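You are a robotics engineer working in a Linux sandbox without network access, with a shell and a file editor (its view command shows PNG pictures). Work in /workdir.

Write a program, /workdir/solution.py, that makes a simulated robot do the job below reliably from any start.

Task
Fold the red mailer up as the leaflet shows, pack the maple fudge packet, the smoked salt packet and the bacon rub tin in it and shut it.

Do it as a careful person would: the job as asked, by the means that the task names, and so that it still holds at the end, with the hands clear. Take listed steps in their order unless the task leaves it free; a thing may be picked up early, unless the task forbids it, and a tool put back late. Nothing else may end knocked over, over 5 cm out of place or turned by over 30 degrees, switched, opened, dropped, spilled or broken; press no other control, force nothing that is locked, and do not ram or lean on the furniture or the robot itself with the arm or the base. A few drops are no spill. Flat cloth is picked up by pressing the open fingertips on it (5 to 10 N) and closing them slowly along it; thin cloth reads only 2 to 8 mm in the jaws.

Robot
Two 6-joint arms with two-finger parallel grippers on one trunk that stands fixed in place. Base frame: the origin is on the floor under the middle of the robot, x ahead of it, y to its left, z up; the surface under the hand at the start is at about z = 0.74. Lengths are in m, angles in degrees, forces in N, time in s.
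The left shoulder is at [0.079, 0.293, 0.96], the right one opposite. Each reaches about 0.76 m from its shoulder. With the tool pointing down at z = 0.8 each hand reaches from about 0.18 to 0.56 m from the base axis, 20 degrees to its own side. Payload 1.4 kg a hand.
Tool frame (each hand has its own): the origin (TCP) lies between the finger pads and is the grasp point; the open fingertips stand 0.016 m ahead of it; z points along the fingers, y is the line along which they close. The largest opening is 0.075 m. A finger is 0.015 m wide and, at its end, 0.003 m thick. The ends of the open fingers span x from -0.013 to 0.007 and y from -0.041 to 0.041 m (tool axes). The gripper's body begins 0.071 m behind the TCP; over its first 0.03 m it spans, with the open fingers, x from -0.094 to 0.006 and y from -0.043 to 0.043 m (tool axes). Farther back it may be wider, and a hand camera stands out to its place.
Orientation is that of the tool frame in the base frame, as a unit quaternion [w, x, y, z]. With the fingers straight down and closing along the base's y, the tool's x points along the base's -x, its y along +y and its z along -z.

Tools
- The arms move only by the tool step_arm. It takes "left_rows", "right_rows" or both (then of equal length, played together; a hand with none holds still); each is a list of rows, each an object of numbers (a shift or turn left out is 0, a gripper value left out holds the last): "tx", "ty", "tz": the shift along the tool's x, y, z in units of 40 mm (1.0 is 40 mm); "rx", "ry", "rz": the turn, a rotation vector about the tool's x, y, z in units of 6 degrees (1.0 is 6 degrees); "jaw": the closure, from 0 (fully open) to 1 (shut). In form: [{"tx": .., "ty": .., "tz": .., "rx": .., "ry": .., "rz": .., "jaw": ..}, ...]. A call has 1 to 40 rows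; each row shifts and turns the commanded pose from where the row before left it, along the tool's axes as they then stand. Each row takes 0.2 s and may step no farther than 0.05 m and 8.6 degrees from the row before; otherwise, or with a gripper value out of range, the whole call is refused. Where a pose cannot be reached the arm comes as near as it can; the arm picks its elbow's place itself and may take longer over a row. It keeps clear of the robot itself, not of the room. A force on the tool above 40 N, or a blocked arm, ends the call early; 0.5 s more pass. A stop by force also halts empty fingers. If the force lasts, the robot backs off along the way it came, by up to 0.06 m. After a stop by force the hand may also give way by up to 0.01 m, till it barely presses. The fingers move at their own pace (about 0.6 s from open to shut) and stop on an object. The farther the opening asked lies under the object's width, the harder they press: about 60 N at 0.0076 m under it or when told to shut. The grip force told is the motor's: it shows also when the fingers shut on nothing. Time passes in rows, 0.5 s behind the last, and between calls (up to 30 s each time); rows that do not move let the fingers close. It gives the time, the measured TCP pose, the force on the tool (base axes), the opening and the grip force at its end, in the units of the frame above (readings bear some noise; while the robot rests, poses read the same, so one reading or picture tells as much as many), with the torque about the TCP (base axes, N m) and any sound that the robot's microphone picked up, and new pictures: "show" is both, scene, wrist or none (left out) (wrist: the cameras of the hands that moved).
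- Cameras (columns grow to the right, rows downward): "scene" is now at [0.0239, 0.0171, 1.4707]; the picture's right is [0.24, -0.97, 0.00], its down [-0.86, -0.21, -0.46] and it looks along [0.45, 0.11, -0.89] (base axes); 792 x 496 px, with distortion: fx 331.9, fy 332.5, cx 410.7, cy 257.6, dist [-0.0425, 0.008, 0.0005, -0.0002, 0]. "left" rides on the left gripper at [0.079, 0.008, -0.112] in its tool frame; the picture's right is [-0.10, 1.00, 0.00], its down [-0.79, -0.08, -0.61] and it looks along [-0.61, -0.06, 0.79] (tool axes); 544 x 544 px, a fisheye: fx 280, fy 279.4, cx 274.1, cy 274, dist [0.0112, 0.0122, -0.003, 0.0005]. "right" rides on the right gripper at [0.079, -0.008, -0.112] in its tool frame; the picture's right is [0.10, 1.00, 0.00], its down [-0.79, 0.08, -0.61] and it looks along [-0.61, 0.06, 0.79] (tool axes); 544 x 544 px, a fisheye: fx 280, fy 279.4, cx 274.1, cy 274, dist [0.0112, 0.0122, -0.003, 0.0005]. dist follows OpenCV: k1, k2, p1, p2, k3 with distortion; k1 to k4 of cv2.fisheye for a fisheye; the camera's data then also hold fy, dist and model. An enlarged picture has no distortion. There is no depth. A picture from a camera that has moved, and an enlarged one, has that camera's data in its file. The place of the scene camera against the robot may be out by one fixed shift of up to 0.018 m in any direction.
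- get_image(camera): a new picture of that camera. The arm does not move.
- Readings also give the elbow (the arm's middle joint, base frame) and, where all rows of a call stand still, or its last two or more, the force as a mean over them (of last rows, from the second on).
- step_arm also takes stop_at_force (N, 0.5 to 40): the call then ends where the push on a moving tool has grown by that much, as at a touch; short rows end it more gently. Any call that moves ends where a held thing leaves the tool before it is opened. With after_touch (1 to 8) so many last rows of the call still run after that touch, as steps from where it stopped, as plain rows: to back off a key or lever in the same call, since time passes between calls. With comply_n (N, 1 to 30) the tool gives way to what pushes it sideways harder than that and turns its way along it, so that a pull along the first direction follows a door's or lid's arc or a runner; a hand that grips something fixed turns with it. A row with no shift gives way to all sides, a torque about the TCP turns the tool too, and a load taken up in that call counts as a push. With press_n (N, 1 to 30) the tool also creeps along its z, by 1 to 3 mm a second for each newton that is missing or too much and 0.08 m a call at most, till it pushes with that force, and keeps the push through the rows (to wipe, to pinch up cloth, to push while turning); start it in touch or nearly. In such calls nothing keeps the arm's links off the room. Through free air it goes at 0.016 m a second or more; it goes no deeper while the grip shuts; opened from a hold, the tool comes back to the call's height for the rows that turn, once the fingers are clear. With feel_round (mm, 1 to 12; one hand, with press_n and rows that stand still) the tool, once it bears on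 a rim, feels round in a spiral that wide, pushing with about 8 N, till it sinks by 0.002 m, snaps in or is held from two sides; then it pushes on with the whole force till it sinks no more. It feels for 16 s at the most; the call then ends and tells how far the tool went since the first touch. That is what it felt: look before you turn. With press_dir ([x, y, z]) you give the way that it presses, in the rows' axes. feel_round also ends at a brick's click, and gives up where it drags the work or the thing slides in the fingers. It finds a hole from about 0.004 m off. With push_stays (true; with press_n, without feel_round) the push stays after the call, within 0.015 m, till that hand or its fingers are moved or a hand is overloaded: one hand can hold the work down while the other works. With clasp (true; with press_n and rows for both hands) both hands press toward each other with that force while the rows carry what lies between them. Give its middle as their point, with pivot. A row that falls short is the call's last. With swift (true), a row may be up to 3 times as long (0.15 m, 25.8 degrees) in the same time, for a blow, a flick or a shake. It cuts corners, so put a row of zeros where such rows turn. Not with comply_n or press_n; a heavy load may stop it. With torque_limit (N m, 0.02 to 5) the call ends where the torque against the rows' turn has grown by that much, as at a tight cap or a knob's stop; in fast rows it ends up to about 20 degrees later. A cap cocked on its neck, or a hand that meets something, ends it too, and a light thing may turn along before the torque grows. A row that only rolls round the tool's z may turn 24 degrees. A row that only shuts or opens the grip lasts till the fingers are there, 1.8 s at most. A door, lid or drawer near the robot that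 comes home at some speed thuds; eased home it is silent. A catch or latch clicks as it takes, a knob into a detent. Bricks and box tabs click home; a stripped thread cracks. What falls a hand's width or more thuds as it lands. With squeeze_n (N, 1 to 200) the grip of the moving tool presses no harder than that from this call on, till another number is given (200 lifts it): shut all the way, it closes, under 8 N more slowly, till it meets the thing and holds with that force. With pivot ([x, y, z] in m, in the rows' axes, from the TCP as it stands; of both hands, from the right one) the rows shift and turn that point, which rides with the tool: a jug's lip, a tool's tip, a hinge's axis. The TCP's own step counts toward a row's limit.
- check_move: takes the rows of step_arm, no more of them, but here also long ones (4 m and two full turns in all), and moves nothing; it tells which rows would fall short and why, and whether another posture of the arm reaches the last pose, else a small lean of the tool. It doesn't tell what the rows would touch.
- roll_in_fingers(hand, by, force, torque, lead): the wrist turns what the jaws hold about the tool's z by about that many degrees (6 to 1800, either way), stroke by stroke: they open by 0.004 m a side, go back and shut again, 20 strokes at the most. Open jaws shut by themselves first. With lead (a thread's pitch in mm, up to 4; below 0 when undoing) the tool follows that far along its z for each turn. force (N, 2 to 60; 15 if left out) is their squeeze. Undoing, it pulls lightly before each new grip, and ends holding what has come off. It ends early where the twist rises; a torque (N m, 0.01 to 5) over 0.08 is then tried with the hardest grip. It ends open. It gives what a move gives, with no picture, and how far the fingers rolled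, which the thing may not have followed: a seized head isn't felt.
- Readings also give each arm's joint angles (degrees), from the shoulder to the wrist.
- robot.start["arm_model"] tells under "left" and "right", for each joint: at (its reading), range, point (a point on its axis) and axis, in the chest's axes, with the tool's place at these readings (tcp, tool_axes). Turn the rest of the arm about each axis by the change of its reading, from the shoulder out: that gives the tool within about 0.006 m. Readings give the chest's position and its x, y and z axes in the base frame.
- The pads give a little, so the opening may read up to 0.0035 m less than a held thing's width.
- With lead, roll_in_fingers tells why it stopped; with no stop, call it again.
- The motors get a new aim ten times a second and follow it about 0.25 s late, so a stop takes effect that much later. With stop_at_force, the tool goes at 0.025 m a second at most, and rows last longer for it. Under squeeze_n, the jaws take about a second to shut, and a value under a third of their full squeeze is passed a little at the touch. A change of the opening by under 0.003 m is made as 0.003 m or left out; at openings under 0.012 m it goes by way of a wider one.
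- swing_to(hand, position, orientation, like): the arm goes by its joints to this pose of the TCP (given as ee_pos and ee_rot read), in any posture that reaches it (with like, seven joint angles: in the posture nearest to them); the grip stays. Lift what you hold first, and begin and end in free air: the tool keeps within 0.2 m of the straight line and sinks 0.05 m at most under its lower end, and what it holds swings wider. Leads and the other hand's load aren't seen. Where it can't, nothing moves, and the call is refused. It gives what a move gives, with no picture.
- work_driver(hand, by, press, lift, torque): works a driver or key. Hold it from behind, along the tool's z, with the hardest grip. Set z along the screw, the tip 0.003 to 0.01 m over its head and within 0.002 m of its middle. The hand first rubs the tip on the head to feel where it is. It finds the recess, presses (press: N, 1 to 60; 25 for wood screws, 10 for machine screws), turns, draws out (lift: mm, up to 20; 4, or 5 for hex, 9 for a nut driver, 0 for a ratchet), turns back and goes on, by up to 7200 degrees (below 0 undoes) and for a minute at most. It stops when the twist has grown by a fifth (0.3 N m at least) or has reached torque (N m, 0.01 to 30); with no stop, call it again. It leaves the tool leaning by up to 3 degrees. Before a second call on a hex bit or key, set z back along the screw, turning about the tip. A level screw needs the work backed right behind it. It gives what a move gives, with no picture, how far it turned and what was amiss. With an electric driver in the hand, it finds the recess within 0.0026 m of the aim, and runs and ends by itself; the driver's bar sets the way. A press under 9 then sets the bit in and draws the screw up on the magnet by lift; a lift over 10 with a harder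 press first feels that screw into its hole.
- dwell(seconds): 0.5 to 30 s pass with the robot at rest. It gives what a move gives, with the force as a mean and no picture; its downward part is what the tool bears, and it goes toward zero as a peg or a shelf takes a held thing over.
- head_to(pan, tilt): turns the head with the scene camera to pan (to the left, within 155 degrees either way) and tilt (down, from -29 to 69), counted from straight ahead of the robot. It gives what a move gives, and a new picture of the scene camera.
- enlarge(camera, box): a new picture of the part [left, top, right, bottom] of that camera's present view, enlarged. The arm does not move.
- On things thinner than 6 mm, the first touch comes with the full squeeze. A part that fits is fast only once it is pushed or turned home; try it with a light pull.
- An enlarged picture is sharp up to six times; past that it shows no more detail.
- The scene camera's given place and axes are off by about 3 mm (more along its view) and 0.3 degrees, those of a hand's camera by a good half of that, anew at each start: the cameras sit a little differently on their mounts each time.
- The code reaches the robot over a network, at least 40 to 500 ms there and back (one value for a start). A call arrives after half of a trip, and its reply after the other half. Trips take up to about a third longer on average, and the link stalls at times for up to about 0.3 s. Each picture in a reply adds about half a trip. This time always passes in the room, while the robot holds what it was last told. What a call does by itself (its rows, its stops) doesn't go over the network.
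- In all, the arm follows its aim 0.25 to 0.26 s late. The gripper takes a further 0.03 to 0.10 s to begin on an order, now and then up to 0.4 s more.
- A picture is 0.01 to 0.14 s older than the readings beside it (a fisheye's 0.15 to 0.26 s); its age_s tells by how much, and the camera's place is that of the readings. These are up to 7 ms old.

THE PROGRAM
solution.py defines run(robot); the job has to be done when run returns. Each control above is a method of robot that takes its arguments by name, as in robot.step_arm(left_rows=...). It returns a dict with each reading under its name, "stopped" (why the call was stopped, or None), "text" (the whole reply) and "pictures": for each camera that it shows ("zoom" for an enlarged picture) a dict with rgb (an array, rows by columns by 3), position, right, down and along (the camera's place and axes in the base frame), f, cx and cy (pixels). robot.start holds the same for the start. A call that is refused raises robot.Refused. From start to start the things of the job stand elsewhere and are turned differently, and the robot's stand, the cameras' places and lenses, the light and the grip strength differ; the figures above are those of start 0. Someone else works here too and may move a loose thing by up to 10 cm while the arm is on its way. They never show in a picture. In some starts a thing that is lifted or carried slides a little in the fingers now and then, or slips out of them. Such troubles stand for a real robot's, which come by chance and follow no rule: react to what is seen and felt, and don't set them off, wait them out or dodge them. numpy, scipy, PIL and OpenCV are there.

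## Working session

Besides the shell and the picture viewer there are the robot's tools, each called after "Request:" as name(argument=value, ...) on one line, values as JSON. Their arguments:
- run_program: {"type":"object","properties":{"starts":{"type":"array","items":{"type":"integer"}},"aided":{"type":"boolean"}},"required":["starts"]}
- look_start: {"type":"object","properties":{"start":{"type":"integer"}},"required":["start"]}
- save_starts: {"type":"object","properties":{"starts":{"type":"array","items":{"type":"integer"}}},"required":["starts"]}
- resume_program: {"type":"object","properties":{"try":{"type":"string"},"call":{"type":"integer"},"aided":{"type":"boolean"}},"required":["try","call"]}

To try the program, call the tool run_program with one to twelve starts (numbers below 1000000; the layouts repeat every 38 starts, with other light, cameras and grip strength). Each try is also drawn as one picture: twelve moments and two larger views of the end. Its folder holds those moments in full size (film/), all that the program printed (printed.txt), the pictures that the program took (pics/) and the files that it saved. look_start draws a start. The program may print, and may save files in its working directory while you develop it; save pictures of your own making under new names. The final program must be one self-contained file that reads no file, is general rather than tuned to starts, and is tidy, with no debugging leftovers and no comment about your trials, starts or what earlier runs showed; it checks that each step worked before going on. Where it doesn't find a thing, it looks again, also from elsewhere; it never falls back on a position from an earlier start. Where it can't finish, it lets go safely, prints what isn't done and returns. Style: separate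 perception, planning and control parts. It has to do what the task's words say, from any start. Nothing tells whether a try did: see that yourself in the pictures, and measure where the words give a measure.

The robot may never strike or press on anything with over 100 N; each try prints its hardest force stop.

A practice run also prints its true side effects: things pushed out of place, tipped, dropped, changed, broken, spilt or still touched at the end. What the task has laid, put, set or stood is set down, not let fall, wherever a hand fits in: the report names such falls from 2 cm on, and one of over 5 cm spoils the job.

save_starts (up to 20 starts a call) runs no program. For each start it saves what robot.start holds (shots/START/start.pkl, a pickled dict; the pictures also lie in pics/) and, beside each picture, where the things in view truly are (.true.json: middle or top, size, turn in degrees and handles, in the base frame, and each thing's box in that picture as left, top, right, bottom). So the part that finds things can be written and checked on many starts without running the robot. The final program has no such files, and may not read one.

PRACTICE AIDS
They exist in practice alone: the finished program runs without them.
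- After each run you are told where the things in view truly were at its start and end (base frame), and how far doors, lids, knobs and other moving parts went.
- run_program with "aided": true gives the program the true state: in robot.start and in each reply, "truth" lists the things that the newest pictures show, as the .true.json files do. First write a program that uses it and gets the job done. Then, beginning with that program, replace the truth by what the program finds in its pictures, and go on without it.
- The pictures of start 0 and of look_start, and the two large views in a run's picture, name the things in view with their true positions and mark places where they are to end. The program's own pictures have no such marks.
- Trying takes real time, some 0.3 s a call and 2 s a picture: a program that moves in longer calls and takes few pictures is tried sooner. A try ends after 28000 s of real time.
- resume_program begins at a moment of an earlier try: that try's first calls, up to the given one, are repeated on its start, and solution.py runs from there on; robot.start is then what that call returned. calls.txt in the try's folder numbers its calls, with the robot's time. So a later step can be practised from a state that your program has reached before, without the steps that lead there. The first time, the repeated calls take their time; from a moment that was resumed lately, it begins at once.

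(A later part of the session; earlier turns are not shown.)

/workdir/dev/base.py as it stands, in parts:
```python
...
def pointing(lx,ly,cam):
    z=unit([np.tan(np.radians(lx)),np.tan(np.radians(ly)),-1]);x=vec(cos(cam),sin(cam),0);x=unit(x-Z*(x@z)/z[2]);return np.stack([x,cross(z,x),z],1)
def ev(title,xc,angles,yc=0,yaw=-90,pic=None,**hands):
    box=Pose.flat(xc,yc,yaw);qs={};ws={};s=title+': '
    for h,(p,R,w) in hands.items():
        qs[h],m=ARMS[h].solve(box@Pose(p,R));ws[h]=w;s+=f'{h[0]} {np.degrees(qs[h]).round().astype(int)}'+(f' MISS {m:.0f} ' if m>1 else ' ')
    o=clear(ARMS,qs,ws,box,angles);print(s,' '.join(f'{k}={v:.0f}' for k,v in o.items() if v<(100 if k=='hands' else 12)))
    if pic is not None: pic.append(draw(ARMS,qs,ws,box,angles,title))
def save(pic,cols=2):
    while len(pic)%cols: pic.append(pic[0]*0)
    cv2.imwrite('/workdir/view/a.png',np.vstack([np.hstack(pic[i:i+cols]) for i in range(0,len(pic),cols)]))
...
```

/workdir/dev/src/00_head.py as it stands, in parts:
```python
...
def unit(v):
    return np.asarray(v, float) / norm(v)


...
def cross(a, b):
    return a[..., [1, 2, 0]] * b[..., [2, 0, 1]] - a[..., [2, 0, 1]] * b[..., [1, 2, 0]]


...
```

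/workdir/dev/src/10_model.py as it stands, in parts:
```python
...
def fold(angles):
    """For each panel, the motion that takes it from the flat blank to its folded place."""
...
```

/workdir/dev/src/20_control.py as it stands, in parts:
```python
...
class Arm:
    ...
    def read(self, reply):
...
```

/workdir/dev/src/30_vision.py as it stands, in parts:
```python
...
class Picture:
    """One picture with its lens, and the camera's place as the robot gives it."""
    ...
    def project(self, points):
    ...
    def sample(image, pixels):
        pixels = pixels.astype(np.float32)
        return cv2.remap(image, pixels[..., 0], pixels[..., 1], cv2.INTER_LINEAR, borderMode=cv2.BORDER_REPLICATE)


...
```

View /workdir/start0/pics/000_scene.png

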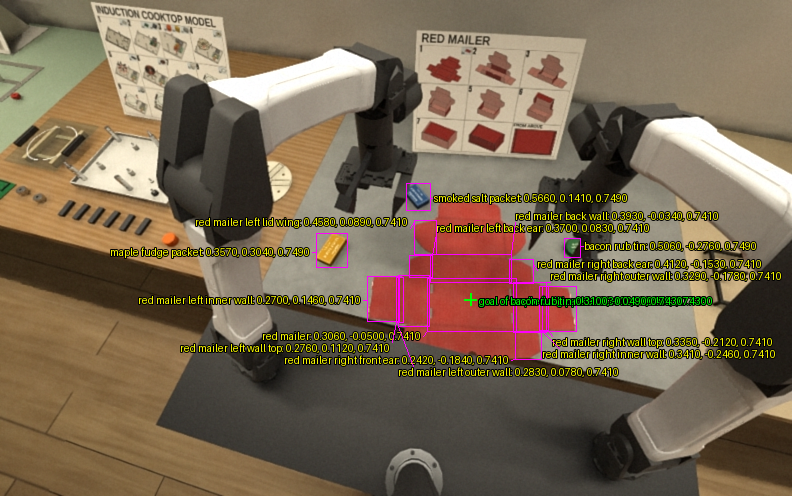

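```bash
cd /workdir; cat dev/summ.py; python dev/summ.py; cat shots/17/pics/*scene.true.json | head -c 3500; cat solution.py | tail -80
```

```text
import pickle,json,glob,numpy as np
for i in range(38):
    s=pickle.load(open(f'shots/{i}/start.pkl','rb'))
    th={}
    for c in ['scene','left','right']:
        for t in json.load(open(f'shots/{i}/pics/000_{c}.true.json'))['things']: th[t['name']]=t
    m=th.get('red mailer')
    print(i,s['head pan, tilt'],[ (n[:5],t['centre'][:3],t['size'],t['yaw']) for n,t in th.items() if 'size' in t and 'centre' in t], len(th))
0 [13.8, 62.5] [('red m', [0.306, -0.05, 0.741], [0.196, 0.113, 0.003], -80.0), ('maple', [0.357, 0.304, 0.749], [0.078, 0.04, 0.018], 168.0), ('smoke', [0.566, 0.141, 0.749], [0.066, 0.04, 0.018], 49.0), ('bacon', [0.506, -0.276, 0.749], [0.049, 0.049, 0.018], 109.0)] 16
1 [3.7, 61.2] [('red m', [0.36, 0.038, 0.741], [0.196, 0.113, 0.003], -75.0), ('maple', [0.561, 0.239, 0.749], [0.078, 0.04, 0.018], -19.0), ('smoke', [0.3, 0.344, 0.749], [0.066, 0.04, 0.018], -52.0), ('bacon', [0.504, -0.29, 0.749], [0.049, 0.049, 0.018], -123.0)] 16
2 [-5.9, 65.1] [('red m', [0.304, -0.14, 0.741], [0.196, 0.113, 0.003], -10.0), ('maple', [0.493, 0.182, 0.749], [0.078, 0.04, 0.018], 163.0), ('smoke', [0.289, 0.262, 0.749], [0.066, 0.04, 0.018], 85.0), ('bacon', [0.309, -0.41, 0.749], [0.049, 0.049, 0.018], -166.0)] 16
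3 [-5.6, 67.7] [('red m', [0.26, -0.047, 0.741], [0.196, 0.113, 0.003], -101.0), ('maple', [0.466, 0.19, 0.749], [0.078, 0.04, 0.018], 156.0), ('smoke', [0.365, 0.312, 0.749], [0.066, 0.04, 0.018], 177.0), ('bacon', [0.388, -0.278, 0.749], [0.049, 0.049, 0.018], 92.0)] 16
4 [44.1, 55.3] [('red m', [0.46, 0.188, 0.741], [0.196, 0.113, 0.003], -157.0), ('maple', [0.468, 0.418, 0.749], [0.078, 0.04, 0.018], 5.0), ('smoke', [0.312, 0.341, 0.749], [0.066, 0.04, 0.018], -152.0), ('bacon', [0.336, -0.019, 0.749], [0.049, 0.049, 0.018], -12.0)] 16
5 [-10.4, 60.2] [('red m', [0.462, -0.094, 0.741], [0.196, 0.113, 0.003], -40.0), ('maple', [0.545, 0.315, 0.749], [0.078, 0.04, 0.018], 95.0), ('smoke', [0.419, 0.337, 0.749], [0.066, 0.04, 0.018], 54.0), ('bacon', [0.369, -0.47, 0.749], [0.049, 0.049, 0.018], 92.0), ('large', [0.329, -0.674, 0.746], [0.13, 0.13, 0.012], -90.0), ('pan s', [0.509, -0.681, 0.767], [0.151, 0.151, 0.054], -90.0)] 16
6 [1.0, 60.3] [('red m', [0.499, 0.028, 0.741], [0.196, 0.113, 0.003], -142.0), ('maple', [0.579, 0.291, 0.749], [0.078, 0.04, 0.018], -173.0), ('smoke', [0.295, 0.283, 0.749], [0.066, 0.04, 0.018], -38.0), ('bacon', [0.48, -0.374, 0.749], [0.049, 0.049, 0.018], 175.0)] 16
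7 [4.4, 59.6] [('red m', [0.418, 0.057, 0.741], [0.196, 0.113, 0.003], -155.0), ('maple', [0.381, 0.289, 0.749], [0.078, 0.04, 0.018], 1.0), ('smoke', [0.568, 0.286, 0.749], [0.066, 0.04, 0.018], 110.0), ('bacon', [0.342, -0.228, 0.749], [0.049, 0.049, 0.018], -18.0)] 16
8 [3.8, 49.2] [('red m', [0.445, -0.013, 0.741], [0.196, 0.113, 0.003], -60.0), ('maple', [0.403, 0.376, 0.749], [0.078, 0.04, 0.018], 154.0), ('smoke', [0.505, 0.308, 0.749], [0.066, 0.04, 0.018], 41.0), ('bacon', [0.464, -0.343, 0.749], [0.049, 0.049, 0.018], 1.0), ('large', [0.379, -0.624, 0.746], [0.13, 0.13, 0.012], -90.0)] 16
9 [16.1, 67.7] [('red m', [0.462, 0.016, 0.741], [0.196, 0.113, 0.003], -105.0), ('maple', [0.426, 0.316, 0.749], [0.078, 0.04, 0.018], -6.0), ('smoke', [0.605, 0.333, 0.749], [0.066, 0.04, 0.018], -91.0), ('bacon', [0.471, -0.324, 0.749], [0.049, 0.049, 0.018], 26.0)] 16
10 [17.4, 63.4] [('red m', [0.429, 0.05, 0.741], [0.196, 0.113, 0.003], -148.0), ('maple', [0.338, 0.253, 0.749], [0.078, 0.04, 0.018], 8.0), ('smoke', [0.411, 0.378, 0.749], [0.066, 0.04, 0.018], 162.0), ('bacon', [0.225, -0.164, 0.749], [0.049, 0.049, 0.018], 2.0)] 16
11 [8.3, 63.4] [('red m', [0.364, 0.038, 0.741], [0.196, 0.113, 0.003], -152.0), ('maple', [0.644, 0.078, 0.749], [0.078, 0.04, 0.018], 46.0), ('smoke', [0.545, 0.285, 0.749], [0.066, 0.04, 0.018], 72.0), ('bacon', [0.229, -0.168, 0.749], [0.049, 0.049, 0.018], 146.0)] 16
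12 [-12.7, 62.3] [('red m', [0.437, -0.101, 0.741], [0.196, 0.113, 0.003], -96.0), ('maple', [0.44, 0.291, 0.749], [0.078, 0.04, 0.018], 114.0), ('smoke', [0.522, 0.195, 0.749], [0.066, 0.04, 0.018], 81.0), ('bacon', [0.529, -0.405, 0.749], [0.049, 0.049, 0.018], -78.0)] 16
13 [17.1, 63.3] [('red m', [0.443, 0.012, 0.741], [0.196, 0.113, 0.003], -8.0), ('maple', [0.216, 0.249, 0.749], [0.078, 0.04, 0.018], -173.0), ('smoke', [0.234, 0.37, 0.749], [0.066, 0.04, 0.018], -137.0), ('bacon', [0.471, -0.278, 0.749], [0.049, 0.049, 0.018], 58.0)] 16
14 [14.5, 57.8] [('red m', [0.508, 0.035, 0.741], [0.196, 0.113, 0.003], -34.0), ('maple', [0.469, 0.472, 0.749], [0.078, 0.04, 0.018], -137.0), ('smoke', [0.55, 0.351, 0.749], [0.066, 0.04, 0.018], 114.0), ('bacon', [0.51, -0.265, 0.749], [0.049, 0.049, 0.018], -5.0)] 16
15 [-3.6, 65.9] [('red m', [0.317, -0.002, 0.741], [0.196, 0.113, 0.003], -111.0), ('maple', [0.486, 0.214, 0.749], [0.078, 0.04, 0.018], -91.0), ('smoke', [0.411, 0.319, 0.749], [0.066, 0.04, 0.018], 114.0), ('bacon', [0.314, -0.3, 0.749], [0.049, 0.049, 0.018], -145.0), ('coppe', [0.279, 0.569, 0.757], [0.148, 0.148, 0.007], -90.0), ('coil ', [0.279, 0.569, 0.747], [0.092, 0.11, 0.014], -90.0), ('coil ', [0.464, 0.569, 0.752], [0.16, 0.16, 0.025], -78.0)] 16
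16 [-4.1, 63.1] [('red m', [0.334, -0.032, 0.741], [0.196, 0.113, 0.003], -116.0), ('maple', [0.53, 0.225, 0.749], [0.078, 0.04, 0.018], 24.0), ('smoke', [0.351, 0.261, 0.749], [0.066, 0.04, 0.018], -154.0), ('bacon', [0.522, -0.379, 0.749], [0.049, 0.049, 0.018], 151.0)] 16
17 [11.3, 48.2] [('red m', [0.456, 0.002, 0.741], [0.196, 0.113, 0.003], -93.0), ('maple', [0.568, 0.217, 0.749], [0.078, 0.04, 0.018], 133.0), ('smoke', [0.448, 0.338, 0.749], [0.066, 0.04, 0.018], -59.0), ('bacon', [0.681, -0.278, 0.749], [0.049, 0.049, 0.018], 152.0)] 16
18 [0.0, 64.0] [('red m', [0.379, -0.074, 0.741], [0.196, 0.113, 0.003], -49.0), ('maple', [0.342, 0.262, 0.749], [0.078, 0.04, 0.018], -160.0), ('smoke', [0.44, 0.361, 0.749], [0.066, 0.04, 0.018], -150.0), ('bacon', [0.433, -0.345, 0.749], [0.049, 0.049, 0.018], 49.0)] 16
19 [8.2, 61.9] [('red m', [0.332, 0.019, 0.741], [0.196, 0.113, 0.003], -75.0), ('maple', [0.489, 0.308, 0.749], [0.078, 0.04, 0.018], -33.0), ('smoke', [0.237, 0.378, 0.749], [0.066, 0.04, 0.018], 104.0), ('bacon', [0.297, -0.361, 0.749], [0.049, 0.049, 0.018], 33.0)] 16
20 [4.2, 59.7] [('red m', [0.453, -0.147, 0.741], [0.196, 0.113, 0.003], -95.0), ('maple', [0.394, 0.273, 0.749], [0.078, 0.04, 0.018], 131.0), ('smoke', [0.532, 0.248, 0.749], [0.066, 0.04, 0.018], -171.0), ('bacon', [0.684, -0.41, 0.749], [0.049, 0.049, 0.018], -57.0)] 16
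21 [3.0, 65.7] [('red m', [0.301, 0.177, 0.741], [0.196, 0.113, 0.003], -122.0), ('maple', [0.222, 0.35, 0.749], [0.078, 0.04, 0.018], -48.0), ('smoke', [0.313, 0.433, 0.749], [0.066, 0.04, 0.018], 101.0), ('bacon', [0.334, -0.225, 0.749], [0.049, 0.049, 0.018], 19.0)] 16
22 [6.3, 64.9] [('red m', [0.437, 0.035, 0.741], [0.196, 0.113, 0.003], -103.0), ('maple', [0.291, 0.266, 0.749], [0.078, 0.04, 0.018], 17.0), ('smoke', [0.39, 0.316, 0.749], [0.066, 0.04, 0.018], -140.0), ('bacon', [0.286, -0.276, 0.749], [0.049, 0.049, 0.018], 146.0)] 16
23 [7.1, 59.9] [('red m', [0.473, 0.15, 0.741], [0.196, 0.113, 0.003], 107.0), ('maple', [0.324, 0.314, 0.749], [0.078, 0.04, 0.018], 89.0), ('smoke', [0.539, 0.372, 0.749], [0.066, 0.04, 0.018], -14.0), ('bacon', [0.477, -0.145, 0.749], [0.049, 0.049, 0.018], -41.0)] 16
24 [-13.3, 61.9] [('red m', [0.359, -0.07, 0.741], [0.196, 0.113, 0.003], -105.0), ('maple', [0.315, 0.212, 0.749], [0.078, 0.04, 0.018], -29.0), ('smoke', [0.547, 0.28, 0.749], [0.066, 0.04, 0.018], -88.0), ('bacon', [0.451, -0.329, 0.749], [0.049, 0.049, 0.018], 58.0), ('coppe', [0.279, 0.569, 0.757], [0.148, 0.148, 0.007], -90.0), ('coil ', [0.279, 0.569, 0.747], [0.092, 0.11, 0.014], -90.0), ('coil ', [0.464, 0.569, 0.752], [0.16, 0.16, 0.025], -78.0)] 16
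25 [-17.1, 64.3] [('red m', [0.452, -0.05, 0.741], [0.196, 0.113, 0.003], -95.0), ('maple', [0.732, 0.203, 0.749], [0.078, 0.04, 0.018], 123.0), ('smoke', [0.537, 0.264, 0.749], [0.066, 0.04, 0.018], 95.0), ('bacon', [0.619, -0.305, 0.749], [0.049, 0.049, 0.018], 127.0), ('coppe', [0.429, 0.619, 0.757], [0.148, 0.148, 0.007], -90.0), ('coil ', [0.429, 0.619, 0.747], [0.092, 0.11, 0.014], -90.0)] 16
26 [9.6, 64.1] [('red m', [0.317, -0.031, 0.741], [0.196, 0.113, 0.003], -106.0), ('maple', [0.515, 0.182, 0.749], [0.078, 0.04, 0.018], 62.0), ('smoke', [0.341, 0.303, 0.749], [0.066, 0.04, 0.018], 11.0), ('bacon', [0.546, -0.244, 0.749], [0.049, 0.049, 0.018], 82.0)] 16
27 [14.4, 63.5] [('red m', [0.427, -0.018, 0.741], [0.196, 0.113, 0.003], -126.0), ('maple', [0.353, 0.253, 0.749], [0.078, 0.04, 0.018], -68.0), ('smoke', [0.368, 0.363, 0.749], [0.066, 0.04, 0.018], -163.0), ('bacon', [0.424, -0.246, 0.749], [0.049, 0.049, 0.018], 144.0)] 16
28 [19.8, 62.0] [('red m', [0.381, 0.172, 0.741], [0.196, 0.113, 0.003], -102.0), ('maple', [0.426, 0.437, 0.749], [0.078, 0.04, 0.018], 9.0), ('smoke', [0.227, 0.345, 0.749], [0.066, 0.04, 0.018], 52.0), ('bacon', [0.32, -0.311, 0.749], [0.049, 0.049, 0.018], 60.0)] 16
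29 [-4.5, 64.9] [('red m', [0.392, -0.039, 0.742], [0.196, 0.113, 0.003], -98.0), ('maple', [0.499, 0.243, 0.749], [0.078, 0.04, 0.018], -135.0), ('smoke', [0.251, 0.134, 0.749], [0.066, 0.04, 0.018], -158.0), ('bacon', [0.313, -0.333, 0.749], [0.049, 0.049, 0.018], -151.0)] 16
30 [-2.6, 63.5] [('red m', [0.34, 0.01, 0.741], [0.196, 0.113, 0.003], -165.0), ('maple', [0.41, 0.182, 0.749], [0.078, 0.04, 0.018], 19.0), ('smoke', [0.31, 0.228, 0.749], [0.066, 0.04, 0.018], 86.0), ('bacon', [0.281, -0.386, 0.749], [0.049, 0.049, 0.018], -48.0)] 16
31 [4.7, 58.0] [('red m', [0.506, -0.077, 0.741], [0.196, 0.113, 0.003], 22.0), ('maple', [0.524, 0.459, 0.749], [0.078, 0.04, 0.018], -155.0), ('smoke', [0.365, 0.344, 0.749], [0.066, 0.04, 0.018], 49.0), ('bacon', [0.553, -0.264, 0.749], [0.049, 0.049, 0.018], -114.0), ('large', [0.379, -0.574, 0.746], [0.13, 0.13, 0.012], -90.0), ('pan s', [0.559, -0.581, 0.767], [0.151, 0.151, 0.054], -90.0)] 16
32 [-7.5, 54.1] [('red m', [0.349, -0.097, 0.741], [0.196, 0.113, 0.003], -82.0), ('maple', [0.483, 0.086, 0.749], [0.078, 0.04, 0.018], -172.0), ('smoke', [0.604, 0.186, 0.749], [0.066, 0.04, 0.018], -141.0), ('bacon', [0.37, -0.419, 0.749], [0.049, 0.049, 0.018], -3.0), ('coppe', [0.279, 0.519, 0.757], [0.148, 0.148, 0.007], -90.0), ('coil ', [0.279, 0.519, 0.747], [0.092, 0.11, 0.014], -90.0), ('coil ', [0.464, 0.519, 0.752], [0.16, 0.16, 0.025], -78.0)] 16
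33 [11.7, 58.1] [('red m', [0.29, 0.03, 0.741], [0.196, 0.113, 0.003], -28.0), ('maple', [0.298, 0.349, 0.749], [0.078, 0.04, 0.018], -15.0), ('smoke', [0.442, 0.374, 0.749], [0.066, 0.04, 0.018], 152.0), ('bacon', [0.234, -0.137, 0.749], [0.049, 0.049, 0.018], -131.0)] 16
34 [6.5, 58.4] [('red m', [0.429, -0.013, 0.741], [0.196, 0.113, 0.003], -76.0), ('maple', [0.623, 0.214, 0.749], [0.078, 0.04, 0.018], -144.0), ('smoke', [0.537, 0.332, 0.749], [0.066, 0.04, 0.018], 117.0), ('bacon', [0.362, -0.271, 0.749], [0.049, 0.049, 0.018], -15.0)] 16
35 [-9.9, 62.1] [('red m', [0.419, -0.194, 0.741], [0.196, 0.113, 0.003], -1.0), ('maple', [0.411, 0.318, 0.749], [0.078, 0.04, 0.018], 11.0), ('smoke', [0.363, 0.155, 0.749], [0.066, 0.04, 0.018], -20.0), ('bacon', [0.334, -0.456, 0.749], [0.049, 0.049, 0.018], 98.0)] 16
36 [12.6, 63.8] [('red m', [0.348, 0.005, 0.741], [0.196, 0.113, 0.003], -111.0), ('maple', [0.404, 0.346, 0.749], [0.078, 0.04, 0.018], 92.0), ('smoke', [0.508, 0.18, 0.749], [0.066, 0.04, 0.018], -87.0), ('bacon', [0.641, -0.259, 0.749], [0.049, 0.049, 0.018], 8.0)] 16
37 [10.9, 50.2] [('red m', [0.403, 0.134, 0.741], [0.196, 0.113, 0.003], -114.0), ('maple', [0.622, 0.246, 0.749], [0.078, 0.04, 0.018], 94.0), ('smoke', [0.339, 0.459, 0.749], [0.066, 0.04, 0.018], 170.0), ('bacon', [0.376, -0.125, 0.749], [0.049, 0.049, 0.018], -42.0)] 16
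{"time_s": 0.0, "things": [{"name": "red mailer", "centre": [0.456, 0.002, 0.741], "size": [0.196, 0.113, 0.003], "yaw": -93.0, "tilt": 0, "foot_top_z": [0.74, 0.743], "box": [407, 315, 510, 384]}, {"name": "maple fudge packet", "centre": [0.568, 0.217, 0.749], "size": [0.078, 0.04, 0.018], "yaw": 133.0, "tilt": 0, "foot_top_z": [0.74, 0.758], "box": [356, 272, 392, 302]}, {"name": "red mailer inside", "top": [0.46, 0.002, 0.743], "size": [0.152, 0.086], "yaw": -93.0}, {"name": "smoked salt packet", "centre": [0.448, 0.338, 0.749], "size": [0.066, 0.04, 0.018], "yaw": -59.0, "tilt": 0, "foot_top_z": [0.74, 0.758], "box": [288, 308, 323, 335]}, {"name": "bacon rub tin", "centre": [0.681, -0.278, 0.749], "size": [0.049, 0.049, 0.018], "yaw": 152.0, "tilt": 0, "foot_top_z": [0.74, 0.758]}, {"name": "red mailer right front ear", "centre": [0.364, -0.114, 0.741], "handles": [[0.367, -0.133, 0.741]], "moves": "turns", "axis": [-1.0, 0.05, 0.0], "pivot": [0.363, -0.089, 0.741], "now": -0.0, "shut_open": [90.0, 0.0], "box": [500, 385, 530, 417]}, {"name": "red mailer left front ear", "centre": [0.375, 0.126, 0.741], "handles": [[0.38, 0.145, 0.741]], "moves": "turns", "axis": [1.0, -0.05, 0.0], "pivot": [0.372, 0.101, 0.741], "now": -0.0, "shut_open": [90.0, 0.0], "box": [378, 357, 408, 389]}, {"name": "red mailer left inner wall", "centre": [0.465, 0.201, 0.741], "handles": [[0.467, 0.224, 0.741]], "moves": "turns", "axis": [1.0, -0.05, 0.0], "pivot": [0.464, 0.17, 0.741], "now": 0.0, "shut_open": [90.0, 0.0], "box": [347, 306, 389, 353]}, {"name": "red mailer left wall top", "centre": [0.464, 0.167, 0.741], "moves": "turns", "axis": [1.0, -0.05, 0.0], "pivot": [0.464, 0.163, 0.741], "now": 0.0, "shut_open": [90.0, 0.0], "box": [375, 310, 392, 354]}, {"name": "red mailer front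 wall", "centre": [0.369, 0.006, 0.741], "moves": "turns", "axis": [0.05, 1.0, 0.0], "pivot": [0.4, 0.005, 0.741], "now": 0.0, "shut_open": [90.0, 0.0], "box": [400, 361, 504, 415]}, {"name": "red mailer right outer wall", "centre": [0.45, -0.128, 0.741], "moves": "turns", "axis": [-1.0, 0.05, 0.0], "pivot": [0.452, -0.096, 0.741], "now": -0.0, "shut_open": [90.0, 0.0], "box": [505, 334, 540, 392]}, {"name": "red mailer right wall top", "centre": [0.449, -0.163, 0.741], "moves": "turns", "axis": [-1.0, 0.05, 0.0], "pivot": [0.449, -0.159, 0.741], "now": 0.0, "shut_open": [90.0, 0.0], "box": [538, 341, 544, 391]}, {"name": "red mailer left outer wall", "centre": [0.462, 0.132, 0.741], "moves": "turns", "axis": [1.0, -0.05, 0.0], "pivot": [0.461, 0.1, 0.741], "now": -0.0, "shut_open": [90.0, 0.0], "box": [377, 309, 420, 362]}, {"name": "red mailer right inner wall", "centre": [0.447, -0.197, 0.741], "handles": [[0.446, -0.22, 0.741]], "moves": "turns", "axis": [-1.0, 0.05, 0.0], "pivot": [0.448, -0.166, 0.741], "now": 0.0, "shut_open": [90.0, 0.0], "box": [542, 344, 575, 397]}, {"name": "red mailer right back ear", "centre": [0.537, -0.122, 0.741], "handles": [[0.532, -0.141, 0.741]], "moves": "turns", "axis": [-1.0, 0.05, 0.0], "pivot": [0.54, -0.097, 0.741], "now": 0.0, "shut_open": [90.0, 0.0], "box": [508, 311, 534, 334]}, {"name": "red mailer left back ear", "centre": [0.548, 0.118, 0.741], "handles": [[0.545, 0.137, 0.741]], "moves": "turns", "axis": [1.0, -0.05, 0.0], "pivot": [0.549, 0.093, 0.741], "now": 0.0, "shut_open": [90.0, 0.0], "box": [399, 293, 427, 314]}]}        if n>80 and e<.4: a.observe(tw)
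    def send(s,rows,wait=0,jaw={},**kw):
        n=max(map(len,rows.values()))+wait
        for h in rows:
            rows[h]=rows[h]+[{}]*(n-len(rows[h]))
            if h in jaw: rows[h][0]=dict(rows[h][0],jaw=jaw[h])
        for i in range(0,n,40):
            s.r=s.robot.step_arm(**{h+'_rows':rows[h][i:i+40] for h in rows},**kw);s.note(s.r)
            for a in s.A.values(): a.read(s.r)
            if 'sound' in s.r['text'] or 'heard' in s.r['text']: print([l for l in s.r['text'].split('\n') if 'sound' in l or 'heard' in l])
            if s.r['stopped']:
                print('STOP',s.r['stopped'])
                for h in rows: a=s.A[h];a.aim=read_pose(s.r,h);a.goal=a.q.copy()
                break
        s.log.append(({h:(a.qa,a.q) for h,a in s.A.items()},{k:v for k,v in s.r.items() if k!='pictures'}))
    def go(s,step=.03,ang=6,wait=0,jaw={},tag='',comp=True,learn=False,y=0,**kw):
        rows={}
        for h in HANDS:
            if h in kw:
                wp=kw.pop(h);wp=wp if isinstance(wp,list) else [wp];a=s.A[h];T=a.fwd(a.goal)[0];F=a.force;path=[]
                for w in wp:
                    T1,F1=w if isinstance(w,tuple) else (w,np.zeros(3));F1=s.B.R@np.array(F1,float);tw=T.twist_to(T1)
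                    n=max(1,int(np.ceil(max(np.linalg.norm(tw[:3])/step,np.degrees(np.linalg.norm(tw[3:]))/ang,np.linalg.norm(F1-F)/3))))
                    path+=[(T.nudged(tw*(i+1)/n),F+(F1-F)*(i+1)/n,comp) for i in range(n)];T,F=T1,F1
                rows[h]=a.rows(path)
        s.send(rows,wait,jaw,**kw)
        for h in rows:
            a=s.A[h]
            if learn:
                for i in range(6):
                    if abs(a.way[i])==1:
                        k=int(a.way[i]<0);e=a.qa[i]-a.q[i];a.band[k,i]+=.5*(np.clip(e*a.way[i],.3*BAND[i],2*BAND[i])*a.way[i]-a.band[k,i])
            if tag: s.tell(h,tag,y)
    def tell(s,h,tag,y=0):
        a=s.A[h];Bi=s.B.inverse();t=[0,y,.016]
        print(tag,h,s.r['clock'],'tip',(Bi@a.pose())(t)*1000,'goal',(Bi@a.fwd(a.goal)[0])(t)*1000,'dq',np.degrees(a.goal-a.q),s.ang())
    def ang(s): return ' '.join('%s=%.1f'%(''.join(w[0] for w in t['name'][11:].split()),t['now']) for t in s.r.get('truth',[]) if abs(t.get('now',0))>.9 and 'mailer' in t['name'])
    def look(s,xyz,half=60,tag=''):
        cam=s.cam;d=s.B(np.array(xyz)/1000)-cam['position'];z=d@cam['along'];u=cam['f']*(d@cam['right'])/z+cam['cx'];v=cam['f']*(d@cam['down'])/z+cam['cy']
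        z=s.robot.enlarge(camera='scene',box=[int(u-half*1.6),int(v-half),int(u+half*1.6),int(v+half)]);s.note(z);m=s.th['red mailer']
        print('  ',tag,{t['name'][11:]:t['now'] for t in z.get('truth',[]) if abs(t.get('now',0))>.5},m['centre'],m['yaw'],m['tilt'])
    def wl(s,h,tag=''):
        z=s.robot.get_image(camera=h);s.note(z);m=s.th['red mailer']
        print('  ',tag,{t['name'][11:]:t['now'] for t in z.get('truth',[]) if abs(t.get('now',0))>.5},m['centre'],m['yaw'],m['tilt'])
    def save(s,n):
        pickle.dump((s.robot.start['arm_model'],s.log),open(n+'.pkl','wb'))
def ori(z,x):
    z=unit(z);x=unit(np.array(x,float)-z*(z@x));return np.stack([x,np.cross(z,x),z],1)
def lean(ax,ay,x=(0,-1,0)):
    return ori([np.tan(np.radians(ax)),np.tan(np.radians(ay)),-1],x)
import os
def variant(): return int(os.getcwd().split('start')[-1].split('_')[0])//38
def run(robot):
    sys.stdout=open('log.txt','w',buffering=1)
    b=Bot(robot);P=b.P;v=variant()
    for h in HANDS: b.cal(h,robot.start['pictures'][h])
    RL=lean(35,-10);y=-.039;RR=lean(-4,0);o=np.array([1,0,0])
    H=np.array([95,-84,0]);r=52;N=5
    hold=np.array([-40,20,0])
    b.go(left=P(hold+UP*70,RL),right=P(H+o*(r+10)+UP*50,RR,y),jaw={'left':1},wait=2,learn=True,show='wrist')
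    for h in HANDS: b.cal(h,b.r['pictures'][h])
    b.go(left=P(hold+UP*12,RL),right=P(H+o*(r+7)+UP*8,RR,y),wait=2,step=.01,learn=True,show='wrist',y=y)
    for h in HANDS: b.cal(h,b.r['pictures'][h])
    b.go(left=(P(hold+UP*3,RL),(5,0,-25)),step=.004,wait=1)
    def arc(a,r,N,U,R=None):
        a=np.radians(a);d=o*np.cos(a)+UP*np.sin(a);t=UP*np.cos(a)-o*np.sin(a);return (P(d*r+H,RR if R is None else R,y),-d*N+t*U)
    b.go(right=[(P(H+o*(r+5),RR,y),(0,0,-4)),(P(H+o*r,RR,y),-o*N-UP*3)],step=.003,wait=1,y=y,show='wrist')
    b.go(right=arc(0,r,N,-1),wait=1,y=y)
    def off(tag):
        T=b.A['right'].fwd(b.A['right'].goal)[0]
        b.go(right=[T.shifted(UP*.015),arc(70,75,0,0),arc(35,80,0,0)],step=.03,y=y,wait=0);print(tag,b.r['clock'],b.ang())
        for w in (2,5): b.r=b.robot.dwell(seconds=w);b.note(b.r);print('   ',b.r['clock'],b.ang())
        a=b.th['right front ear']['now'];b.go(right=P(H+o*(60*np.cos(np.radians(a))+8)+UP*max(3,52*np.sin(np.radians(a))-15),RR,y),step=.015);return a
    b.go(right=[arc(a,r,N,2.5*min(1,a/10)) for a in range(3,50,3)],step=.008,tag='lift',y=y)
    T=b.A['right'].fwd(b.A['right'].goal)[0];b.go(right=T.shifted(b.B.R@o*.03),tag='off',wait=1);a=b.th['right front ear']['now']
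    b.go(right=P(H+o*58+UP*3,RR,y),step=.015)
    for top,w in [((90,3),(90,5),(90,10),(90,20),(90,30),(90,30)),((150,3),(150,5),(150,10),(150,20),(150,30))][v]:
        b.go(right=[P(H+o*52*np.cos(np.radians(k))+UP*(52*np.sin(np.radians(k))-12),RR,y) for k in np.arange(min(max(a,25),90),min(top,90)+1,8)]+[arc(k,38,0,2) for k in np.arange(90,top+1,15)],step=.015,y=y,wait=1)
        print('at',b.r['clock'],b.ang());b.r=b.robot.dwell(seconds=w);print('held',b.r['clock'],b.ang())
        a=off('off')
```

```bash
cd /workdir; cat > dev/top.py <<'E'
exec(open('/workdir/dev/base.py').read())
import sys
ims=[]
for n in range(int(sys.argv[1]),int(sys.argv[2])):
    s=pickle.load(open(f'shots/{n}/start.pkl','rb'));p=Picture('scene',s['pictures']['scene'])
    xs=np.arange(950,100,-3.6);ys=np.arange(680,-680,-3.6)
    P=np.stack(np.broadcast_arrays(xs[:,None],ys[None,:],0*xs[:,None]),-1).astype(float)
    im=p.sample(s['pictures']['scene']['rgb'],p.project(P))[...,::-1].copy()
    for x in (250,700): r=int((950-x)/3.6);im[r,::3]=(0,255,255)
    for y in (-400,0,400): c=int((680-y)/3.6);im[::4,c]=(0,255,255)
    cv2.putText(im,str(n),(2,14),0,.5,(255,255,0),2);ims.append(im)
save(ims,4)
E
OMP_NUM_THREADS=1 python dev/top.py 0 20; cp view/a.png view/b.png; OMP_NUM_THREADS=1 python dev/top.py 20 38
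```

```text
(no output)
```

View /workdir/view/b.png

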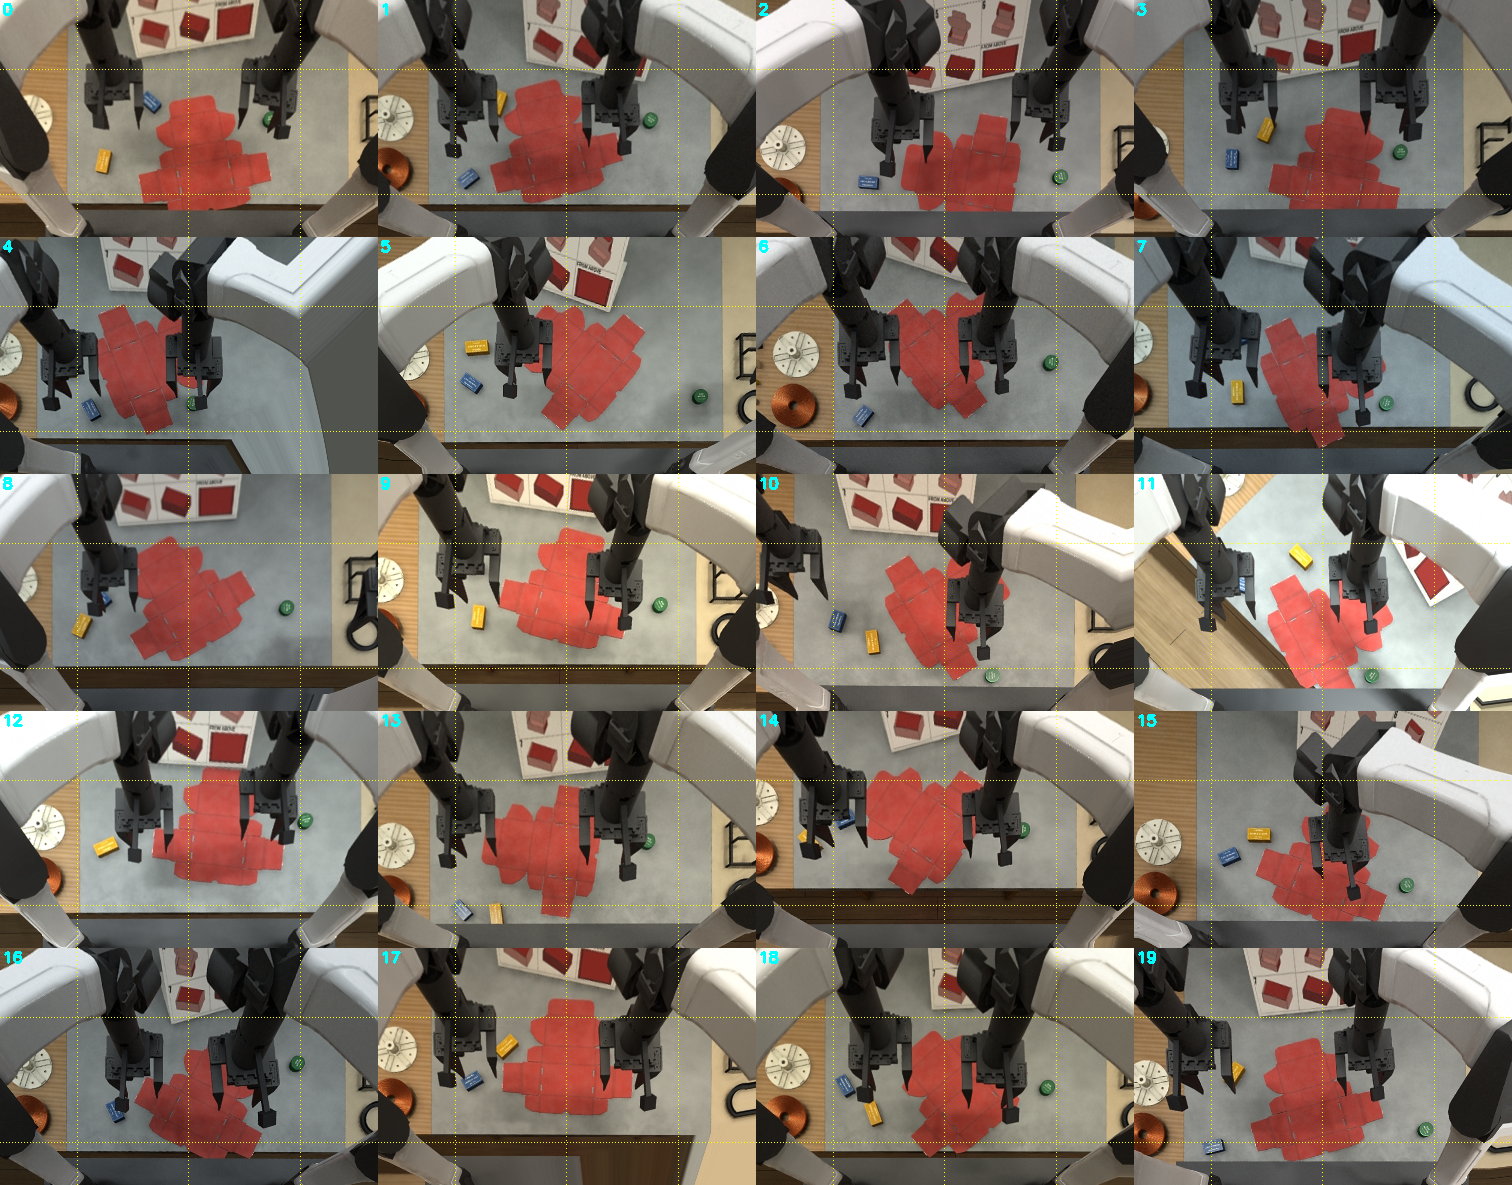

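View /workdir/view/a.png

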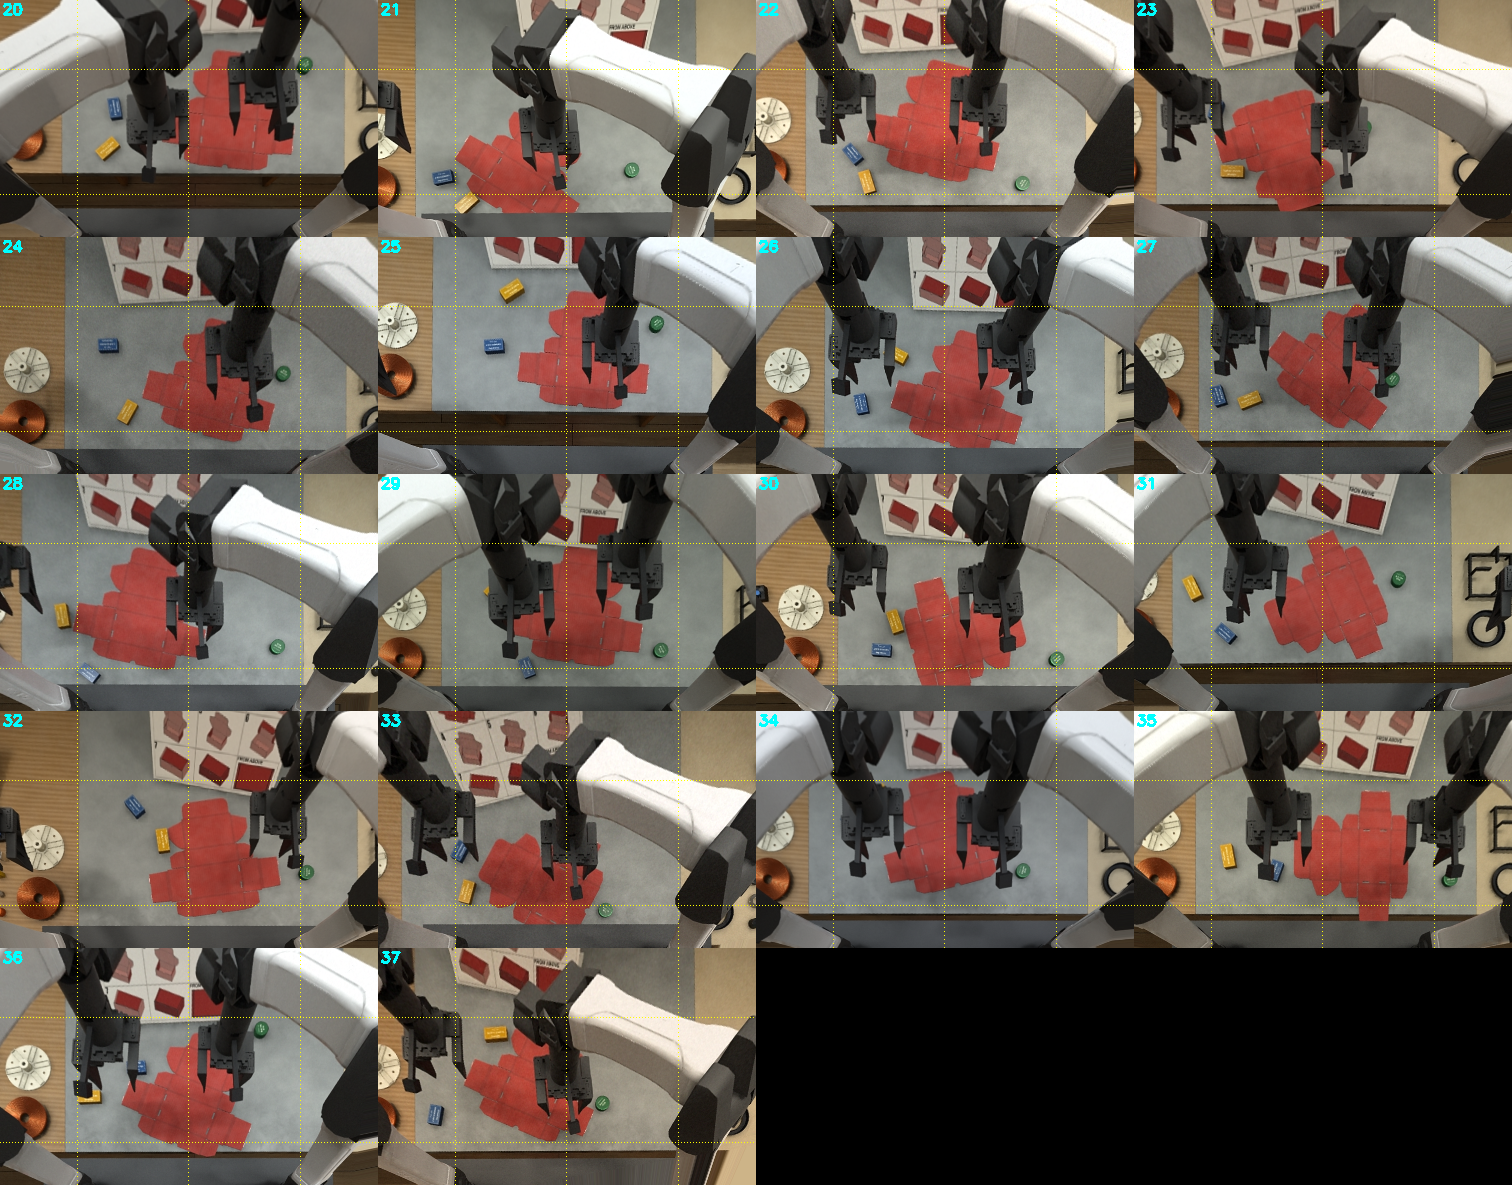

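```bash
cd /workdir
cat > dev/e1.py <<'E'
exec(open('/workdir/dev/base.py').read())
print(np.degrees(ARMS['right'].chain.limits).T)
pic=[]
for xc in (330,400):
    print('--- xc',xc)
    for a in (0,60,100,125,148):
        r=62.5 if a<61 else 50
        R=pointing(-5 if a<61 else -25,9,0);p=vec(25 if a<61 else 35,-56.5-r*cos(a)-1.3*sin(a),r*sin(a)+1)+R[:,1]*np.sign(R[1,1])*20
        ev(f'front {a}',xc,{'front wall':a},left=((-5,12,3),pointing(40,-15,-110),0),right=(p,R,40))
    A={'front wall':87}
    for ly in (0,-15):
      for cam in (-90,-60):
        ev(f'wing {ly} {cam}',xc,A,left=((-30,-56,45),pointing(20,0,180),3),right=((120,180,2),pointing(-52,ly,cam),0))
    ev('wing fwd',xc,A,left=((-30,-56,45),pointing(20,0,180),3),right=((120,180,2),pointing(-52,20,-90),0))
    for a in (30,60,100):
        M=fold({'back wall':a})['lid'];p=M(vec(125,185,-3))
        ev(f'back {a}',xc,{**A,'back wall':a},left=((-20,10,3),pointing(30,15,-170),0),right=(p,pointing(-50,0,-90),0))
    for a in (55,100,125,148):
        M=fold({'back wall':a})['lid'];p=M(vec(20,265,-3))
        ev(f'back2 {a}',xc,{**A,'back wall':a},left=((-185,10,3),pointing(25,0,180),75),right=(p,pointing(-35,0,-60),0))
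    B={**A,'back wall':87}
    for th in (0,50,100):
        for yaw in (0,20):
            z=vec(-cos(yaw),sin(yaw),0);M=fold({**B,'tuck flap':th})['tuck flap'];x=-M.R[:,1];x=unit(x-z*(x@z))
            ev(f'tuck {th} {yaw}',xc,{**B,'tuck flap':th},right=(M(vec(58,250,1.3)),np.stack([x,cross(z,x),z],1),3))
            ev(f'tuck- {th} {yaw}',xc,{**B,'tuck flap':th},right=(M(vec(58,260,1.3)),np.stack([-x,cross(z,-x),z],1),3))
E
OMP_NUM_THREADS=1 python dev/e1.py
```

```text
[[-148.  -88.    2.  -88.    2. -118.]
 [ 173.  118.  175.   88.  178.  118.]]
--- xc 330
front 0: l [ 28  49 100  22  50  11] r [ 65  31 121  20  96 -25]  hands=47
front 60: l [ 28  49 100  22  50  11] r [ 60  25 114  32  95 -30]  hands=60
front 100: l [ 28  49 100  22  50  11] r [ 47  17 129  10  79 -39]  r:fw=7 hands=55
front 125: l [ 28  49 100  22  50  11] r [ 44  21 126   9  78 -42]  hands=46
front 148: l [ 28  49 100  22  50  11] r [ 42  25 124   7  78 -43]  hands=37
wing 0 -90: l [ 49  21 123  20  77 -39] r [ 4 70 63 42 38  7]  l:fw=1 r:table=11 r:rlw=9
wing 0 -60: l [ 49  21 123  20  77 -39] r [  6  64  70  38  38 -33]  l:fw=1 r:table=9 r:rlw=7
wing -15 -90: l [ 49  21 123  20  77 -39] r [ 4 95 14 81 38  7]  l:fw=1 r:table=-0 r:rlw=3 r:lim=7
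wing -15 -60: l [ 49  21 123  20  77 -39] r [  6  82  35  70  38 -37]  l:fw=1 r:table=9 r:rlw=7
wing fwd: l [ 49  21 123  20  77 -39] r [ 5 56 91  7 42  7]  l:fw=1 r:table=9 r:rlw=7
back 30: l [ 43  30 129  -9  78 -32] r [ 4 60 68 48 40  6]  l:fw=8 r:rlw=1
back 60: l [ 43  30 129  -9  78 -32] r [ 5 44 85 45 40  7]  l:fw=8 r:rlw=-0
back 100: l [ 43  30 129  -9  78 -32] r [  6  26 111  36  40   9]  l:fw=8 l:lid=-1 l:tf=-1 l:llw=11 r:rlw=0
back2 55: l [ 16  24 132  16  66 -73] r [22 68 16 81 58 -9] MISS 1  r:tf=-1 r:lim=7
back2 100: l [ 16  24 132  16  66 -73] r [31 20 91 50 60  1]  l:llw=-1 r:tf=-1
back2 125: l [ 16  24 132  16  66 -73] r [ 39   5 116  35  63   9]  l:llw=-1 r:tf=7
back2 148: l [ 16  24 132  16  66 -73] r [ 46   2 135  16  67  17]  
tuck 0 0: r [ 10  27 136 -73  10   3]  r:tf=0 r:lim=8
tuck- 0 0: r [  9  35 119   2   4 116] MISS 14  r:lid=4 r:tf=1 r:rlw=-1 r:lim=2
tuck 0 20: r [ 14  20 150 -80  34   3]  r:tf=-1 r:lim=8
tuck- 0 20: r [  7  29 123   2  12 116] MISS 45  r:tf=7 r:rlw=6 r:lim=2
tuck 50 0: r [ 12  27 148 -85  12 -47]  r:tf=0 r:lim=3
tuck- 50 0: r [ 10  38 133 -64   9 116] MISS 5  r:lid=0 r:tf=-1 r:rlw=-1 r:lim=2
tuck 50 20: r [ 20  18 160 -86  40 -47] MISS 3  r:tf=-1 r:lim=2
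tuck- 50 20: r [ 11  29 147 -69  29 116] MISS 17  r:tf=-1 r:rlw=3 r:lim=2
tuck 100 0: r [  12   35  151  -86   12 -107] MISS 4  r:lid=11 r:tf=-1 r:rlw=7 r:lim=2
tuck- 100 0: r [ 10  43 132 -85  10  83]  r:lid=-1 r:tf=0 r:rlw=-1 r:lim=3
tuck 100 20: r [  21   26  162  -86   39 -106] MISS 14  r:tf=-1 r:lim=2
tuck- 100 20: r [ 11  34 148 -86  31  77] MISS 5  r:lid=11 r:tf=-1 r:rlw=6 r:lim=2
--- xc 400
front 0: l [24 61 75 38 49  6] r [ 55  36 111  24  94 -35]  hands=47
front 60: l [24 61 75 38 49  6] r [ 51  32 103  36  94 -39]  hands=60
front 100: l [24 61 75 38 49  6] r [ 39  26 115  16  76 -47]  r:fw=7 hands=55
front 125: l [24 61 75 38 49  6] r [ 37  30 111  17  76 -49]  hands=46
front 148: l [24 61 75 38 49  6] r [ 35  34 109  16  75 -50]  hands=37
wing 0 -90: l [ 41  30 108  28  75 -47] r [ 4 87 27 58 38  9] MISS 15  l:fw=1 r:rlw=10
wing 0 -60: l [ 41  30 108  28  75 -47] r [  6  87  22  62  38 -33] MISS 6  l:fw=1 r:table=9 r:rlw=7
wing -15 -90: l [ 41  30 108  28  75 -47] r [ 3 88 27 63 38 16] MISS 35  l:fw=1 r:table=10 r:rlw=8
wing -15 -60: l [ 41  30 108  28  75 -47] r [  5  96   4  75  38 -29] MISS 23  l:fw=1 r:table=10 r:rlw=11 r:lim=2
wing fwd: l [ 41  30 108  28  75 -47] r [ 4 70 61 24 41  6]  l:fw=1 r:table=9 r:rlw=7
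back 30: l [ 36  38 113   0  75 -38] r [ 4 80 26 67 40  7] MISS 10  l:fw=8 r:rlw=1
back 60: l [ 36  38 113   0  75 -38] r [ 4 63 50 62 40  6]  l:fw=8 r:rlw=-0
back 100: l [ 36  38 113   0  75 -38] r [ 5 39 89 46 40  7]  l:fw=8 l:lid=-1 l:tf=-1 l:llw=11 r:rlw=0
back2 55: l [ 13  35 113  26  66 -76] r [19 76  4 78 57 -7] MISS 35  r:tf=10 r:lim=2
back2 100: l [ 13  35 113  26  66 -76] r [26 35 67 60 59 -4]  l:llw=-1 r:tf=-1
back2 125: l [ 13  35 113  26  66 -76] r [ 32  18 100  41  61   2]  l:llw=-1 r:tf=7
back2 148: l [ 13  35 113  26  66 -76] r [ 37  13 122  22  63   8]  
tuck 0 0: r [  8  37 117 -64   8   3]  r:tf=0 r:lim=6
tuck- 0 0: r [  7  45  99  12   4 116] MISS 12  r:lid=4 r:tf=-0 r:rlw=-1 r:lim=2
tuck 0 20: r [ 11  28 133 -72  31   3]  r:tf=-1
tuck- 0 20: r [  6  40 104  11  11 116] MISS 43  r:lid=11 r:tf=5 r:rlw=3 r:lim=2
tuck 50 0: r [  9  34 131 -75   9 -47]  r:tf=0 r:lim=7
tuck- 50 0: r [  8  46 114 -53   8 116] MISS 4  r:lid=0 r:tf=-1 r:rlw=-1 r:lim=2
tuck 50 20: r [ 15  28 144 -82  35 -45]  r:tf=-1 r:lim=6
tuck- 50 20: r [  9  36 130 -59  27 116] MISS 16  r:tf=-1 r:rlw=3 r:lim=2
tuck 100 0: r [ 10  44 134 -86  10 -99]  r:lid=11 r:tf=0 r:rlw=7 r:lim=2
tuck- 100 0: r [  8  49 114 -73   8  83]  r:lid=-1 r:tf=0 r:rlw=-1 r:lim=6
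tuck 100 20: r [  16   36  147  -86   36 -102] MISS 7  r:tf=-1 r:lim=2
tuck- 100 20: r [  9  43 131 -84  29  83]  r:tf=-1 r:rlw=3 r:lim=4
```

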